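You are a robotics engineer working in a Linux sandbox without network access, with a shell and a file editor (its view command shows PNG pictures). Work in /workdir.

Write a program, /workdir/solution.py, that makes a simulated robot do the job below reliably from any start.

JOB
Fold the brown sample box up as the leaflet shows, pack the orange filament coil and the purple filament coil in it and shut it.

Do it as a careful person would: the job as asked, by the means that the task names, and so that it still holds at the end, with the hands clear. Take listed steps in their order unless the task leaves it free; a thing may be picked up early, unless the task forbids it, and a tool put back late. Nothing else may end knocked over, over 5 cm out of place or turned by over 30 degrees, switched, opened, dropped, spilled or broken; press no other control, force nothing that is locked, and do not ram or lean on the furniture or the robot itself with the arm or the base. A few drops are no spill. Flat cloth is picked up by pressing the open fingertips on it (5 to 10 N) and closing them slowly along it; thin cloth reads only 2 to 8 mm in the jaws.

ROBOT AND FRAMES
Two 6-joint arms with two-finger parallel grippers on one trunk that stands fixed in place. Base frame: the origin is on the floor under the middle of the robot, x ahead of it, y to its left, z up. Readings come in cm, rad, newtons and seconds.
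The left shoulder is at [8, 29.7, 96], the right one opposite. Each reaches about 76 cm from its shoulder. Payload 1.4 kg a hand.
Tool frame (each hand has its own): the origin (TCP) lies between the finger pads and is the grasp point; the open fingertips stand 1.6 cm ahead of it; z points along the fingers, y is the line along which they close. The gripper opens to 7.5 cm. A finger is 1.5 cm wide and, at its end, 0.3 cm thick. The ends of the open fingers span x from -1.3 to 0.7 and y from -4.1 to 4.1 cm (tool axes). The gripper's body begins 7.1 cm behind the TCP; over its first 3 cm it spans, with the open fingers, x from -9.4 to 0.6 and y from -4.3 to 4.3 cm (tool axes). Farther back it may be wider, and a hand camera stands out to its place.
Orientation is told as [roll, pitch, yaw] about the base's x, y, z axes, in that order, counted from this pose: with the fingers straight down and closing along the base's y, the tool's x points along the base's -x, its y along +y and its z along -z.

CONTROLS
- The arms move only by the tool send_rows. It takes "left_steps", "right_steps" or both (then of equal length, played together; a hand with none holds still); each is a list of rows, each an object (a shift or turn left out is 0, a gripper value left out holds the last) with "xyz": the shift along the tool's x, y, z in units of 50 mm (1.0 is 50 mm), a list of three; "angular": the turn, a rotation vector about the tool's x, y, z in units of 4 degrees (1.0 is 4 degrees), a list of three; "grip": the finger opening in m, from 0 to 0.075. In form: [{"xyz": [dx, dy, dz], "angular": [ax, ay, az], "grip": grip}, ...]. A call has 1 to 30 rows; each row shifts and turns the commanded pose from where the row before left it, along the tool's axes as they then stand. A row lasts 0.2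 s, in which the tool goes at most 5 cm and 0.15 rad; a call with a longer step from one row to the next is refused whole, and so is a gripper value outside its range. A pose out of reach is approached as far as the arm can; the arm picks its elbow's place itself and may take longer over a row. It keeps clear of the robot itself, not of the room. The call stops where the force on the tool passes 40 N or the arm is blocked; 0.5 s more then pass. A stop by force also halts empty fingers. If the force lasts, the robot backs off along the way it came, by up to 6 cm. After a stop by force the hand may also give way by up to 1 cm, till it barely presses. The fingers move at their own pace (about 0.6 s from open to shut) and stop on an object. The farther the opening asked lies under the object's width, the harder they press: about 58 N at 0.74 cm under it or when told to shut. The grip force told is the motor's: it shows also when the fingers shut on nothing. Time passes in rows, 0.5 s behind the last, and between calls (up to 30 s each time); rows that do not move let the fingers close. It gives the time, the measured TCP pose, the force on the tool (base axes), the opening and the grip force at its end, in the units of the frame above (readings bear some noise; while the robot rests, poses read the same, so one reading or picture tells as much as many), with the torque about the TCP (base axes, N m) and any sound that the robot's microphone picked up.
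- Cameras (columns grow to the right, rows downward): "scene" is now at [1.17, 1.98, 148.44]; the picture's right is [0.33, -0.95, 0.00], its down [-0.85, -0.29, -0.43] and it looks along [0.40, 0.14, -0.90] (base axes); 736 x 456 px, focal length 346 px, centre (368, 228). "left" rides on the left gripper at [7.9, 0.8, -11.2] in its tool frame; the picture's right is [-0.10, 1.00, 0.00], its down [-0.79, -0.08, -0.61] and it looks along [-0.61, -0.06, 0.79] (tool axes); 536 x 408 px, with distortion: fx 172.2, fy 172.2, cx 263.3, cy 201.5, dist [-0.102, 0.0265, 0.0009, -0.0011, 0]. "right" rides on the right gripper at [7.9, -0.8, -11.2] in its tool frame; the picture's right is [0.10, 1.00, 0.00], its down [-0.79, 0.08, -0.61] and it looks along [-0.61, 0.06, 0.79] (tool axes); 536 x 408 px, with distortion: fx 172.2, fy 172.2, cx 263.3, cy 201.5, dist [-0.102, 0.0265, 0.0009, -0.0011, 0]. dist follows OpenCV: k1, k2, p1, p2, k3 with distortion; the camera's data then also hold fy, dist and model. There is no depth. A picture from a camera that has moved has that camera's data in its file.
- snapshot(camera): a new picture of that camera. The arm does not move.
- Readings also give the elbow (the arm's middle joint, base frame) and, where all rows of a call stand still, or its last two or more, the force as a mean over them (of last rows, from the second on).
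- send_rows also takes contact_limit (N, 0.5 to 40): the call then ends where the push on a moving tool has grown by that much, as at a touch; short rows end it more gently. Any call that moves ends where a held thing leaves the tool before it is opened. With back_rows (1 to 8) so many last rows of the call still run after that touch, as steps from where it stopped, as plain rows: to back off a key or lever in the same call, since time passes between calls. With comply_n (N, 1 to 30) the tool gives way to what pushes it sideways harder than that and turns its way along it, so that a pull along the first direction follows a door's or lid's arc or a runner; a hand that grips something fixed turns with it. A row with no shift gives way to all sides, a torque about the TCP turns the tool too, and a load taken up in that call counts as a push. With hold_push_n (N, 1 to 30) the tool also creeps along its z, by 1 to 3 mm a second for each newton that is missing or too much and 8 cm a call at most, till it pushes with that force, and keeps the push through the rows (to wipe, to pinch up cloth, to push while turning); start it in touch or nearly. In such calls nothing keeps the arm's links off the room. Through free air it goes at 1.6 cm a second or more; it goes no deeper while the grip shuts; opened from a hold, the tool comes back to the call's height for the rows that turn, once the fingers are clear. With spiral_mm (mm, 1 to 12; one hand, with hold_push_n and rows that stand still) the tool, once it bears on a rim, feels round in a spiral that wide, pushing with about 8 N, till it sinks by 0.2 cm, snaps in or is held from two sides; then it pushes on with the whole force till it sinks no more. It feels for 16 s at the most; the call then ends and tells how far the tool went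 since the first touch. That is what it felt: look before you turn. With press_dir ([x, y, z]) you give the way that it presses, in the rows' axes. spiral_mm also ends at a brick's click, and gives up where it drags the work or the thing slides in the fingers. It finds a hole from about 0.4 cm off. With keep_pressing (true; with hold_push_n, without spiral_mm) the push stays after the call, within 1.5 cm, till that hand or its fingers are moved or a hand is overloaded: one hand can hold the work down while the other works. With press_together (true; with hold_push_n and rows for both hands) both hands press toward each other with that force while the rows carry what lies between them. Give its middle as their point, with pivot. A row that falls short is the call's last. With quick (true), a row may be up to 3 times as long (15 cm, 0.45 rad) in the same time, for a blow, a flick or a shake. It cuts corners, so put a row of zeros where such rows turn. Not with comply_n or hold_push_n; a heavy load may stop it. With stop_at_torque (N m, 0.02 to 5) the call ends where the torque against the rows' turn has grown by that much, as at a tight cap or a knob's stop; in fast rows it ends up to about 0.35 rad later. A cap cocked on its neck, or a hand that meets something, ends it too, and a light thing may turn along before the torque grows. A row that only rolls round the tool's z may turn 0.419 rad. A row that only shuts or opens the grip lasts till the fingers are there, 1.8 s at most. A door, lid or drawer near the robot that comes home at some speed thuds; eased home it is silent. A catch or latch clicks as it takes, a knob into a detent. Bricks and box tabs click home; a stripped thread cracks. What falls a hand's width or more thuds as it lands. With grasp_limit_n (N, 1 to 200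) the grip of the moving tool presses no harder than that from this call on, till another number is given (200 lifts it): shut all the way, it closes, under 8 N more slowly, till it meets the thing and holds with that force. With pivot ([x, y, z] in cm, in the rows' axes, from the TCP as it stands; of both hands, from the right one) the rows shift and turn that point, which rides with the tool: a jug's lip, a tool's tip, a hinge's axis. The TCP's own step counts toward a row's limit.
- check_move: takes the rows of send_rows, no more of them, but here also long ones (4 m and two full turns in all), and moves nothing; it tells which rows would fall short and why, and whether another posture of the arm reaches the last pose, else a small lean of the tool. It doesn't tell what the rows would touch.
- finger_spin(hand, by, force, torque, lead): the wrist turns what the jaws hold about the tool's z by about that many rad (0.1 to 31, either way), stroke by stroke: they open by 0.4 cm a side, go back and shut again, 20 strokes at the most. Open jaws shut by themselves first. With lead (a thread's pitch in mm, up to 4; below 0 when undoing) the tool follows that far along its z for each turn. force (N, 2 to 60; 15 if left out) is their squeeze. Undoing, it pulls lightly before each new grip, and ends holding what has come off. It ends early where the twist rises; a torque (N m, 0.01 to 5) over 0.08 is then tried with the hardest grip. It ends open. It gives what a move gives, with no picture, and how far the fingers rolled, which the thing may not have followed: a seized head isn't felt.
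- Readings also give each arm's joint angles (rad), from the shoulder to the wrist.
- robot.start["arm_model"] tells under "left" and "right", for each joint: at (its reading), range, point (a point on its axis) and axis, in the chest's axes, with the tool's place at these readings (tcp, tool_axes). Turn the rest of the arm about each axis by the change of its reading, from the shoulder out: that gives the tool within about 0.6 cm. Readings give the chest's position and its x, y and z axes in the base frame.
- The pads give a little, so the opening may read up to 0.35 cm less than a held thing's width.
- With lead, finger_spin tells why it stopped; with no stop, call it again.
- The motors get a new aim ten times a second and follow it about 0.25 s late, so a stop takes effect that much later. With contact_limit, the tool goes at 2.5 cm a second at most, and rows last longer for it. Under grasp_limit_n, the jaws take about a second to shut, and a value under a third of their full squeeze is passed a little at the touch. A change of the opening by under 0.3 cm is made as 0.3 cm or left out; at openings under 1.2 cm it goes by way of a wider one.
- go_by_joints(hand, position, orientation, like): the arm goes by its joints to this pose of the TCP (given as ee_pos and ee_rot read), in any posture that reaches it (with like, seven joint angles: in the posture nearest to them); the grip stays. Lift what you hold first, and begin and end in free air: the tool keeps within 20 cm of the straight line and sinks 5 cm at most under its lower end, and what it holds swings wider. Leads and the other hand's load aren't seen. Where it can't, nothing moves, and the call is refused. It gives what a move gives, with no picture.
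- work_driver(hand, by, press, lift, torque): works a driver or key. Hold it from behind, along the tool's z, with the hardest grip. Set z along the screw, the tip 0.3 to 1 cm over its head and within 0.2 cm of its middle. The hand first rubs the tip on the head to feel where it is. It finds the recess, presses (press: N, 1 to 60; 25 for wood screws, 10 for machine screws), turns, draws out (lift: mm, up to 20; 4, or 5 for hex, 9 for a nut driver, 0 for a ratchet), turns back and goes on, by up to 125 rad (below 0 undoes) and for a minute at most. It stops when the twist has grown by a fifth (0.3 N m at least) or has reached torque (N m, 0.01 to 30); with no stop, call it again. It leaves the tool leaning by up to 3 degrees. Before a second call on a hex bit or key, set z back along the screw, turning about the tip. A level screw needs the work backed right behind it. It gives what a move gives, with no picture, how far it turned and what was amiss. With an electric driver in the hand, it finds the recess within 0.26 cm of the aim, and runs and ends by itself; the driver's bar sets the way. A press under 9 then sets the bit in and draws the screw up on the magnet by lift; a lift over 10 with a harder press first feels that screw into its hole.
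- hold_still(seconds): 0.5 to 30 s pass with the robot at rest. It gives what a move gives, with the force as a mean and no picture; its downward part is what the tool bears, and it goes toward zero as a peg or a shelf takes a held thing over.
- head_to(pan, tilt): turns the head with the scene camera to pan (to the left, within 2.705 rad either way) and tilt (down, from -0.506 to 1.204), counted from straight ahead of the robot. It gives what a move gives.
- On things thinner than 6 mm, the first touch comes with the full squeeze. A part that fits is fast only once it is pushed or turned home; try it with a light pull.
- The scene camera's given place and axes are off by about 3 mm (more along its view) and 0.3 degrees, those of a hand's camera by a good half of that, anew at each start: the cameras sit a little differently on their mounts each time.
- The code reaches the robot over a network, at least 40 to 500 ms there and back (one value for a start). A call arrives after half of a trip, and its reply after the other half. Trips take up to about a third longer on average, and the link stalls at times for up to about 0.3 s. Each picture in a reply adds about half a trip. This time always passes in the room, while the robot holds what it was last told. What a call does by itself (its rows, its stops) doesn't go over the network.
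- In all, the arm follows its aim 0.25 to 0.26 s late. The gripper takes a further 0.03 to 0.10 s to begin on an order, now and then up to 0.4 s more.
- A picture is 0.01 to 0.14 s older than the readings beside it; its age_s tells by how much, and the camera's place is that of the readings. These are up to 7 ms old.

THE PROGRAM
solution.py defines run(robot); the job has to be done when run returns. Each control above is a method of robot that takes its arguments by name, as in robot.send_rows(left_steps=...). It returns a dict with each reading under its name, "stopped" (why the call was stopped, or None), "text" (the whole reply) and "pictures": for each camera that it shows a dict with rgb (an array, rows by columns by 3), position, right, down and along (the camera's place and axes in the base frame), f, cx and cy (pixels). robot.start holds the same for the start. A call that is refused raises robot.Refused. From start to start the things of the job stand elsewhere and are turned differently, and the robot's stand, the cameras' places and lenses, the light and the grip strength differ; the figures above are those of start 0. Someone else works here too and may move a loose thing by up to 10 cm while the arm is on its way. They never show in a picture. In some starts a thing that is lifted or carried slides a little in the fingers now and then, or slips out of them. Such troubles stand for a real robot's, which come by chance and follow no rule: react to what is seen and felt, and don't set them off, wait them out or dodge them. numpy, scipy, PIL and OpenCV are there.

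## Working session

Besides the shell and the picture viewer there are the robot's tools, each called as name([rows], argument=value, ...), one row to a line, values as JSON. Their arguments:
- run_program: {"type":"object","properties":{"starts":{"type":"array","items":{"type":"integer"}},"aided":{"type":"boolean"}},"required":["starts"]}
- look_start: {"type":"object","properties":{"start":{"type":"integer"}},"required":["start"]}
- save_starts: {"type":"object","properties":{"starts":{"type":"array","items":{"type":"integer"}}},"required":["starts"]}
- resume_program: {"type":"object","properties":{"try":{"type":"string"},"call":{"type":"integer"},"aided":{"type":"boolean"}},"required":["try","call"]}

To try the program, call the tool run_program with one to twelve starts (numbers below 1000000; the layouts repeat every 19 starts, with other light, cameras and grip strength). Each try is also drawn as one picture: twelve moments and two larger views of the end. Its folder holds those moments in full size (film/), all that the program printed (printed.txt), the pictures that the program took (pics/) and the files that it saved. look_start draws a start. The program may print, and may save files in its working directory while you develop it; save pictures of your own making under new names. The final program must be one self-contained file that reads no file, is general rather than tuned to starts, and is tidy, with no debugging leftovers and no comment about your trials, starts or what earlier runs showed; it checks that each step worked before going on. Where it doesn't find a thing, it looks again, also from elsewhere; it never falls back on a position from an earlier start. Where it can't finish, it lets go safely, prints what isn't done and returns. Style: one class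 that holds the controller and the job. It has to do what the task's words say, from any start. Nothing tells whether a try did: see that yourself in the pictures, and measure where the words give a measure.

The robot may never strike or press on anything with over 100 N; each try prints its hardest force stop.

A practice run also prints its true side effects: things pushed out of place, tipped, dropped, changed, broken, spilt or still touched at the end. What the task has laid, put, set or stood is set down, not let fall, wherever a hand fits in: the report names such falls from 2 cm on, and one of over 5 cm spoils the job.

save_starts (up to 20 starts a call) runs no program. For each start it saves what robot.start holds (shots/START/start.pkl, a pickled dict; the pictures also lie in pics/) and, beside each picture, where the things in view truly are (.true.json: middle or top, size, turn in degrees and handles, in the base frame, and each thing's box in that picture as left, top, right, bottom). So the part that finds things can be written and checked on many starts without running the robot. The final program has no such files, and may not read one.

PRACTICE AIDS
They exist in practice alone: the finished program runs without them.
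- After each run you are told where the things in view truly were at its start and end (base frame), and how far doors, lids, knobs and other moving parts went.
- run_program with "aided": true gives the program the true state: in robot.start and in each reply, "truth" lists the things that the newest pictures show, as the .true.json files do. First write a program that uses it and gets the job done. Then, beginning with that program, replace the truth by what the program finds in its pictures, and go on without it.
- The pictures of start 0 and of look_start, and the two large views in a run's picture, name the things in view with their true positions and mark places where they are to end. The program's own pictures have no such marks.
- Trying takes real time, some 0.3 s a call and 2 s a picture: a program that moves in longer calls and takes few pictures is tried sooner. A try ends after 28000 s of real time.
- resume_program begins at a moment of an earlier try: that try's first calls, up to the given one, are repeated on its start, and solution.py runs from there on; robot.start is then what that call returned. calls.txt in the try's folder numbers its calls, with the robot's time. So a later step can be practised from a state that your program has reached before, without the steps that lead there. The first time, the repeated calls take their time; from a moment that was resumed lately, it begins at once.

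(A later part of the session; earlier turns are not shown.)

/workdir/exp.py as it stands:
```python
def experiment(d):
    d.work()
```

```bash
cd /workdir && wc -l src/*.py exp.py && cat src/b_ctrl.py
```

```text
  419 src/a_head.py
  425 src/b_ctrl.py
  797 src/c_job.py
  117 src/dev.py
    2 exp.py
 1760 total


class BoxPacker:
    def __init__(self, robot):
        self.robot = robot
        self.now = robot.start
        self.arms = {hand: arm_of(robot.start, hand) for hand in HANDS}
        self.state = np.zeros(SIZE)
        spread = np.zeros(SIZE)
        for hand in HANDS:
            spread[ERRORS[hand]] = [0.025, 0.025, 0.025, 0.05, 0.05, 0.05, 0.5, 0.5, 0.3, 0.12, 0.12, 0.12]
        spread[HEAD] = [0.25, 0.25, 0.35, 0.004, 0.004, 0.004]
        self.cov = np.diag(spread ** 2)
        self.sent = {hand: self.read_pose(hand) for hand in HANDS}
        self.meant = {}
        self.aim = {hand: self.joints(hand) for hand in HANDS}
        self.lead = {hand: np.zeros(6) for hand in HANDS}
        self.grip = {hand: 7.5 for hand in HANDS}
        self.push = {hand: NO_PUSH for hand in HANDS}
        self.bias = {hand: np.zeros(6) for hand in HANDS}
        self.unsure = {hand: True for hand in HANDS}
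        self.clicks = 0
        self.is_shut = False
        self.wary = True
        self.table = self.near_x = self.far_x = self.front_place = self.lid_place = None
        self.coils = {}

    # ---- arms ----

    def joints(self, hand):
        return np.array(self.now[hand + "_joint angles"])[JOINTS]

    def gap(self, hand):
        return self.now[hand + "_finger_gap"]

    def read_pose(self, hand):
        return (np.array(self.now[hand + "_ee_pos"], float),
                Rotation.from_euler("xyz", self.now[hand + "_ee_rot"]).as_matrix() @ DOWN)

    def true_chain(self, hand, joints, state=None):
        """forward() for these readings, with the arm's estimated errors."""
        errors = (self.state if state is None else state)[ERRORS[hand]]
        tcp, tool, points, axes = forward(self.arms[hand], joints + errors[:6] + sag(self.arms[hand], joints))
        return tcp + errors[6:9], tool, points + errors[6:9], axes

    def pose(self, hand):
        return self.true_chain(hand, self.joints(hand))[:2]

    def aimed(self, hand):
        return self.true_chain(hand, self.aim[hand])[:2]

    def solve(self, hand, position, rotation, joints=None):
        """The readings at which the tool truly has this pose, and by how much it is missed."""
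        arm, errors = self.arms[hand], self.state[ERRORS[hand]]
        joints = self.aim[hand] if joints is None else joints
        offset = errors[:6] + sag(arm, joints)
        low, high = arm.limits[:, 0] + 0.05, arm.limits[:, 1] - 0.05
        low[2] = 0.42
        joints, miss = inverse(arm, position - errors[6:9], rotation, joints + offset, low + offset, high + offset)
        return joints - offset, miss

    def plan(self, hand, waypoints, usual):
        """The rows along straight lines through the waypoints."""
        (position, rotation), joints = self.aimed(hand), self.aim[hand]
        grip, push, rows = self.grip[hand], self.push[hand], []
        for goal in waypoints:
            twist = rotvec(goal.rotation @ rotation.T)
            goal_grip = grip if goal.grip is None else goal.grip
            step = goal.step or usual
            count = int(max(1, np.ceil(max(np.linalg.norm(goal.position - position) / step,
                                           np.linalg.norm(twist) / min(0.11, 0.07 * step),
                                           np.linalg.norm(goal.push - push) / 4, abs(goal_grip - grip) / 2.0))))
            count = 1 if step == ONE_ROW else count
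            for part in np.arange(1, count + 1) / count:
                joints, miss = self.solve(hand, position + part * (goal.position - position),
                                          turn(part * twist) @ rotation, joints)
                rows.append(Row(joints, grip + part * (goal_grip - grip), push + part * (goal.push - push),
                                goal.contact, miss))
            position, rotation, grip, push = goal.position, goal.rotation, goal_grip, goal.push
        return rows

    def command(self, hand, row):
        """The pose to command for a row: the soft joints are led by their friction and by the wanted push."""
        arm = self.arms[hand]
        tcp, tool, points, axes = forward(arm, row.joints)
        slope = jacobian(tcp + tool @ row.contact, points, axes)[:3]
        bias = row.push @ slope / JOINT_STIFFNESS
        bias *= MOST_LEAD / max(np.linalg.norm(slope @ bias), MOST_LEAD)
        self.lead[hand] = np.clip(self.lead[hand] + (row.joints + bias - self.aim[hand] - self.bias[hand]) / 0.008, -1, 1)
        self.aim[hand], self.bias[hand], self.grip[hand], self.push[hand] = row.joints, bias, row.grip, row.push
        joints = np.clip(row.joints + bias + self.lead[hand] * JOINT_FRICTION, *(arm.limits + [0.01, -0.01]).T)
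        return forward(arm, joints)[:2]

    def subdivided(self, targets):
        """The commanded poses and grips, with more put between those that are too far apart for one row."""
        poses, dense = dict(self.sent), []
        for target in targets:
            moves = {hand: (position - poses[hand][0], rotvec(poses[hand][1].T @ rotation))
                     for hand, (position, rotation, _) in target.items()}
            count = int(max(max(np.linalg.norm(shift) / 4.9, np.linalg.norm(twist) / 0.147)
                            for shift, twist in moves.values())) + 1
            dense += [{hand: (poses[hand][0] + part * shift, poses[hand][1] @ turn(part * twist), target[hand][2])
                       for hand, (shift, twist) in moves.items()} for part in np.arange(1, count + 1) / count]
            poses.update(dense[-1])
        return dense

    def send(self, targets, **options):
        """One call of send_rows."""
        rows = {hand + "_steps": [] for hand in targets[0]}
        for target in targets:
            for hand, (position, rotation, grip) in target.items():
                before, axes = self.sent[hand]
                rows[hand + "_steps"].append({"xyz": ((position - before) @ axes / 5).tolist(),
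                                              "angular": (np.degrees(rotvec(axes.T @ rotation)) / 4).tolist(),
                                              "grip": float(np.clip(grip / 100, 0, 0.075))})
                self.sent[hand] = (position, rotation)
        self.now = self.robot.send_rows(**rows, **options)
        self.clicks += str(self.now.get("heard")).count("click")

    def play(self, plans, **options):
        """Send the planned rows. Card that slides in the jaws, or a pose missed by a little, halts nothing."""
        targets = [{hand: (*self.command(hand, rows[min(index, len(rows) - 1)]), self.grip[hand])
                    for hand, rows in plans.items()} for index in range(max(map(len, plans.values())))]
        self.meant.update(targets[-1])
        missed = 0.0
        while targets:
            eased = {hand: meant for hand, meant in self.meant.items()
                     if self.push[hand].any() and np.linalg.norm(meant[0] - self.sent[hand][0]) > 0.05}
            targets = self.subdivided([{**eased, **target} for target in targets])
            batch, targets = targets[:30], targets[30:]
            self.send(batch, **options)
            stopped, text = self.now["stopped"], self.now["text"]
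            short = re.search(r"as far as the arm can: rows? (\d+)(?:.*?short by ([\d.]+) cm and ([\d.]+) rad)?", text)
            if stopped:
                row = re.search(r"stopped in row (\d+)", text)
                targets = batch[min(int(row[1]) if row else 0, len(batch) - 1):] + targets
                self.sent = {hand: self.read_pose(hand) for hand in HANDS}
                self.unsure = {hand: True for hand in HANDS}
                missed += 0.4 if "left the tool" in stopped else np.inf
            elif short:
                targets = batch[int(short[1]):] + targets
                self.sent.update({hand: target[:2] for hand, target in batch[int(short[1]) - 1].items()})
                self.unsure.update({hand: True for hand in batch[0]})
                missed += float(short[2] or 1) + 5 * float(short[3] or 0)
            if missed > MOST_MISSED:
                for hand in plans:
                    self.forget(hand)
                    if self.grip[hand] or self.now[hand + "_grip_force"] < 15:
                        self.grip[hand] = min(self.gap(hand), 7.5)
                raise Halted(stopped or "a pose is out of reach")

    def forget(self, hand):
        """Plan on from where the hand is."""
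        self.aim[hand] = self.joints(hand)
        self.lead[hand], self.bias[hand], self.push[hand] = np.zeros(6), np.zeros(6), NO_PUSH

    def anchor(self, hand):
        """In free air: command the present pose anew, so that the commanded pose is known again."""
        position, rotation = self.read_pose(hand)
        with suppress(self.robot.Refused):
            self.now = self.robot.go_by_joints(hand=hand, position=position.tolist(), like=self.now[hand + "_joint angles"],
                                               orientation=self.now[hand + "_ee_rot"])
            self.sent[hand], self.unsure[hand] = (position, rotation), False
            self.forget(hand)

    def move(self, step=2.5, left=None, right=None, **options):
        self.play({hand: self.plan(hand, path, step) for hand, path in zip(HANDS, (left, right)) if path}, **options)

    def insist(self, **paths):
        """Move; after a halt, go on to the end of the paths with less push."""
        for _ in range(3):
            with suppress(Halted):
                return self.move(**paths)
            paths = {hand: [path[-1]._replace(push=0.7 * path[-1].push, step=1)] for hand, path in paths.items()}
        raise Halted("the hand is blocked")

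    def swing(self, **goals):
        """Go through free air by the joints, the fingertips no lower than at both ends."""
        plans, ends = {}, {}
        for hand, goal in goals.items():
            if self.unsure[hand]:
                self.anchor(hand)
            ends[hand] = self.solve(hand, goal.position, goal.rotation)
        count = int(max(np.abs(joints - self.aim[hand]).max() for hand, (joints, _) in ends.items()) / 0.08) + 2
        for hand, (joints, miss) in ends.items():
            grip = self.grip[hand] if goals[hand].grip is None else goals[hand].grip
            path = np.linspace(self.aim[hand], joints, count + 1)
            poses = [self.true_chain(hand, between)[:2] for between in path]
            heights = np.array([(position + rotation @ TIPS)[2] for position, rotation in poses])
            for index in np.flatnonzero(heights < heights[[0, -1]].min() - 0.2):
                position, rotation = poses[index]
                lifted = position + [0, 0, heights[[0, -1]].min() - heights[index]]
                path[index] = self.solve(hand, lifted, rotation, path[index])[0]
            plans[hand] = [Row(between, grip, NO_PUSH, TIPS, miss) for between in path[1:]]
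        self.play(plans)

    def wait(self, seconds):
        self.now = self.robot.hold_still(seconds=seconds)

    def back_off(self, hand, height=12):
        """Let go and rise into free air; shut, empty fingers stay shut."""
        grip = 7.5 if self.gap(hand) > EMPTY else 0.0
        for _ in range(3):
            position, rotation = self.aimed(hand)
            rise = np.array([0, 0, TABLE + height - position[2]])
            with suppress(Halted):
                if rise[2] > 1:
                    path = [Waypoint(position + part * rise, rotation, grip, NO_PUSH, TIPS, step)
                            for part, step in ((0.02, ONE_ROW), (0.04, ONE_ROW), (0.06, ONE_ROW), (0.1, ONE_ROW), (1, 2))]
                    self.move(**{hand: path}, grasp_limit_n=200)
                break
        if self.unsure[hand]:
            self.anchor(hand)

    def check_grasp(self, hand, least=EMPTY, most=1.3):
        if not least < self.gap(hand) < most:
            raise Halted("the jaws do not hold what they should")

    # ---- the box frame ----

    def point(self, u, v, w):
        return yawed(self.state[2]) @ [u, v, w] + [self.state[0], self.state[1], TABLE]

    def local(self, point):
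        return (point - self.point(0, 0, 0)) @ yawed(self.state[2])

    def at(self, tip, rotation, grip=None, aside=0.0, push=(0, 0, 0), step=None):
        """The waypoint that puts the fingertips (or a point aside of them along the tool's y) at a place on the box."""
        yaw, contact = yawed(self.state[2]), np.array([0, aside, TIP])
        return Waypoint(self.point(*tip) - yaw @ rotation @ contact, yaw @ rotation, grip, yaw @ push, contact, step)

    @staticmethod
    def above(x, y, height, rotation, grip=None, step=None, press=0.0):
        """The waypoint that puts the fingertips so high over a place on the table."""
        return Waypoint([x, y, TABLE + height] - rotation @ TIPS, rotation, grip, np.array([0, 0, -press]), TIPS, step)

    def tip(self, hand, aside=0.0):
        position, rotation = self.pose(hand)
        return self.local(position + rotation @ [0, aside, TIP])

    def fold(self, name):
        return self.state[FOLDS.start + NAMES.index(name)]

    def expect(self, name, angle, spread):
        index = FOLDS.start + NAMES.index(name)
        self.cov[index, :] = self.cov[:, index] = 0
        self.state[index], self.cov[index, index] = angle, spread ** 2

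    def off_place(self, place):
        """How far the box is from this x, y and yaw."""
        return np.linalg.norm((self.state[BOX] - place) * [1, 1, 0.4])

    def loosen(self, shift, yaw):
        self.cov[BOX, BOX] += np.diag([shift, shift, yaw]) ** 2

    # ---- seeing ----

    def picture(self, name):
        return camera_of(self.robot.snapshot(camera=name)["pictures"][name])

    def corrected(self, name, camera, state):
        """The camera where it truly is by this state, and how its shift and turn depend on the state.

        Six more entries behind the state hold what the arm's errors do not explain in this one picture."""
        slope = np.hstack([np.zeros((6, SIZE)), np.eye(6)])
        position, axes = camera.position, camera.axes
        if name in HANDS:
            read_tcp, read_tool = forward(self.arms[name], self.joints(name))[:2]
            tcp, tool, points, joint_axes = self.true_chain(name, self.joints(name), state)
            position = tcp + tool @ ((position - read_tcp) @ read_tool + state[ERRORS[name]][9:])
            axes = tool @ read_tool.T @ axes
            slope[:, ERRORS[name]] = np.hstack([jacobian(position, points, joint_axes),
                                                np.vstack([np.hstack([np.eye(3), tool]), np.zeros((3, 6))])])
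        else:
            position, axes = position + state[HEAD][:3], turn(state[HEAD][3:]) @ axes
            slope[:, HEAD] = np.eye(6)
        moved = {"position": position + state[SIZE:SIZE + 3], "axes": turn(state[SIZE + 3:]) @ axes}
        return SimpleNamespace(**{**vars(camera), **moved}), slope

    def fit(self, name, camera, guess, guess_cov):
        """Lay the box's edges on a picture, beginning with a guess."""
        features = colour_features(camera.rgb)
        prior = np.r_[guess, np.zeros(6)]
        cov = np.diag(np.r_[np.zeros(SIZE), np.repeat([0.12, 0.006] if name in HANDS else [0.02, 0.0003], 3) ** 2] + 1e-8)
        cov[:SIZE, :SIZE] += guess_cov
        information = np.linalg.inv(cov)
        state = prior.copy()
        spreads = np.sqrt(np.diag(cov)[FOLDS])

        def look(reach, panels=None):
            view, slope = self.corrected(name, camera, state)
            edges = edge_profiles(view, features, state, reach, panels)
            if edges is not None:
                edges.slope = edges.by_camera @ slope
                edges.slope[:, :FOLDS.stop] += edges.by_state
            return edges

        sure = ~(CARRIED & (spreads > 4)).any(1)
        edges = look(1, sure)
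        if edges is not None:
            rigid = cov.copy()
            rigid[FOLDS, :] = rigid[:, FOLDS] = 0
            doubt = np.sqrt(np.percentile(np.einsum("ni,ij,nj->n", edges.slope, rigid, edges.slope), 75))
            if doubt > 2:
                state += self.best_guess(look(min(int(3 * doubt) + 3, 45), sure), rigid)
        for index in np.flatnonzero(spreads > 4):
            sure = ~(CARRIED & (spreads > 4) & (np.arange(len(NAMES)) > index)).any(1)
            angles = state[FOLDS.start + index] + np.arange(-9 * spreads[index], 4.01 * spreads[index], 2.5)
            scores = []
            for angle in angles[angles > -4]:
                state[FOLDS.start + index] = angle
                edges = look(2, CARRIED[:, index] & sure)
                found = 0 if edges is None else (np.minimum(edges.response.max(1), 0.7) - 0.3)[edges.response.any(1)].sum()
                scores.append(found - min(0.15 * ((angle - prior[FOLDS.start + index]) / spreads[index]) ** 2, 1.2))
            state[FOLDS.start + index] = angles[angles > -4][np.argmax(scores)]
        for reach in (8, 5, 4, 3, 3):
            edges = look(reach)
            if edges is None:
                return Fit(0.0, guess, guess_cov)
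            response = np.maximum(edges.response - 0.12 - (reach > 5) * np.median(edges.response, 1, keepdims=True), 0)
            step = np.zeros(len(state))
            for width in reach / np.array([2, 2, 3]):
                expected = edges.slope @ step
                peak = (response * np.exp(-(edges.offsets - expected[:, None]) ** 2 / (2 * max(width, 1.5) ** 2))).argmax(1)
                near = response ** 4 * (np.abs(edges.offsets - edges.offsets[peak][:, None]) < 1.6)
                offset = near @ edges.offsets / (near.sum(1) + 1e-12)
                weight = np.minimum(response[np.arange(len(peak)), peak] / 0.2, 1)
                weight = weight / (1 + ((offset - expected) / max(width / 2, 0.7)) ** 2)
                total = edges.slope.T @ (edges.slope * weight[:, None]) / 4 + information
                step = np.linalg.solve(total, edges.slope.T @ (weight * offset) / 4 - information @ (state - prior))
            state += step
        self.drawn = (self.corrected(name, camera, state)[0], state, edges, offset, weight)  # DEV
        wide = look(7) or edges
        clear = wide.response[:, np.abs(wide.offsets) <= 1].max(1) - np.median(wide.response, 1) > 0.08
        share = sum(found.sum() / (each.response.any(1).sum() + 20) for found, each in ((weight > 0.4, edges), (clear, wide))) / 2
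        return Fit(share, state[:SIZE], np.linalg.inv(total)[:SIZE, :SIZE])

    def adopt(self, fits):
        """Make the best of these fits the estimate, if it shows the box."""
        best = max(fits, key=lambda fit: fit.share)
        if best.share > FOUND:
            self.state, self.cov = best.state, best.cov
        return best.share > FOUND

    def track(self, name, camera):
        """Update the estimate from a picture; where the edges fit poorly, also try the box farther off."""
        fits = [self.fit(name, camera, self.state, self.cov)]
        for shift, yaw in ((1.5, 3), (3, 6)):
            if max(fit.share for fit in fits) < SURE:
                cov = self.cov.copy()
                cov[BOX, BOX] += np.diag([shift, shift, yaw]) ** 2
                fit = self.fit(name, camera, self.state, cov)
                fits.append(fit._replace(share=fit.share - 0.02 * shift))
        return self.adopt(fits)

    @staticmethod
    def best_guess(edges, cov):
        """The step within a wide uncertainty that lays most edges on something like them."""
        random = np.random.default_rng(0)
        values, vectors = np.linalg.eigh(cov)
        root = vectors * np.sqrt(np.maximum(values, 0))
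        _, strengths, directions = np.linalg.svd(edges.slope @ root, full_matrices=False)
        basis = root @ directions[:6].T
        slope = edges.slope @ basis
        strengths = np.maximum(strengths[:basis.shape[1]] / np.sqrt(len(slope)), 1e-3)
        response = np.maximum(np.minimum(edges.response, 0.7) - np.median(edges.response, 1, keepdims=True), 0)
        guesses = random.normal(size=(6000, basis.shape[1])) * 1.3
        for blur, keep in ((4, 150), (3, 60), (2, 20), (1, 5), (0.7, 1)):
            smooth = cv2.GaussianBlur(response, (0, 0), sigmaX=2 * blur, sigmaY=1e-3) * np.sqrt(blur + 1)
            index = np.rint((guesses @ slope.T - edges.offsets[0]) * 2).astype(int).clip(0, len(edges.offsets) - 1)
            score = smooth[np.arange(len(slope)), index].sum(1) - 0.3 * (guesses ** 2).sum(1)
            best = guesses[np.argsort(-score)[:keep]]
            guesses = np.repeat(best, 3000 // keep, 0)
            guesses = np.vstack([best, guesses + random.normal(size=guesses.shape) * np.minimum(0.5 * blur / strengths, 0.5)])
        return basis @ best[0]

    def glance(self, hand):
        return self.track(hand, self.picture(hand))

    def look(self, hand):
        """See the box from that hand, and halt the step if it is not about where it was."""
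        if not self.glance(hand) and self.wary:
            raise Halted("the box is not where it was")

    def rectified(self, name, camera):
        return self.corrected(name, camera, np.r_[self.state, np.zeros(6)])[0]

    def park(self, *hands):
        for hand in hands:
            self.back_off(hand, 17)
        self.swing(**{hand: self.above(*PARKED[hand], 20, lean(0, pitch=15)) for hand in hands})

    def overviews(self):
        """Pictures from the head, turned one way after the other."""
        for pan, tilt in HEAD_TURNS:
            if np.abs(np.subtract(self.now["head pan, tilt"], (pan, tilt))).max() > 0.03:
                self.now = self.robot.head_to(pan=pan, tilt=tilt)
            yield self.picture("scene")

    def locate(self, turns):
        """With the hands out of the way, search the table for the box, turned by any of so many degrees."""
        self.park(*HANDS)
        cov = self.cov.copy()
        cov[BOX, :] = cov[:, BOX] = 0
        cov[BOX, BOX] = np.diag([1.0, 1.0, 2.5]) ** 2
        for camera in self.overviews():
            places = [self.state[BOX]] + likely_places(self.rectified("scene", camera), self.state, turns)
            if self.adopt([self.fit("scene", camera, np.r_[place, self.state[BOX.stop:]], cov) for place in places]):
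                return self.rectified("scene", camera)
        raise Stuck("the box cannot be found")

    def find_coils(self, *colours):
        """Search the table for these coils."""
        missing = set(colours)
        self.park("right")
        for camera in self.overviews():
            for colour in list(missing):
                middle = find_coil(self.rectified("scene", camera), colour)
                if middle is not None:
                    self.coils[colour] = middle
                    missing.remove(colour)
            if not missing:
                return
            self.park("left")
        raise Stuck("a coil cannot be found")
```

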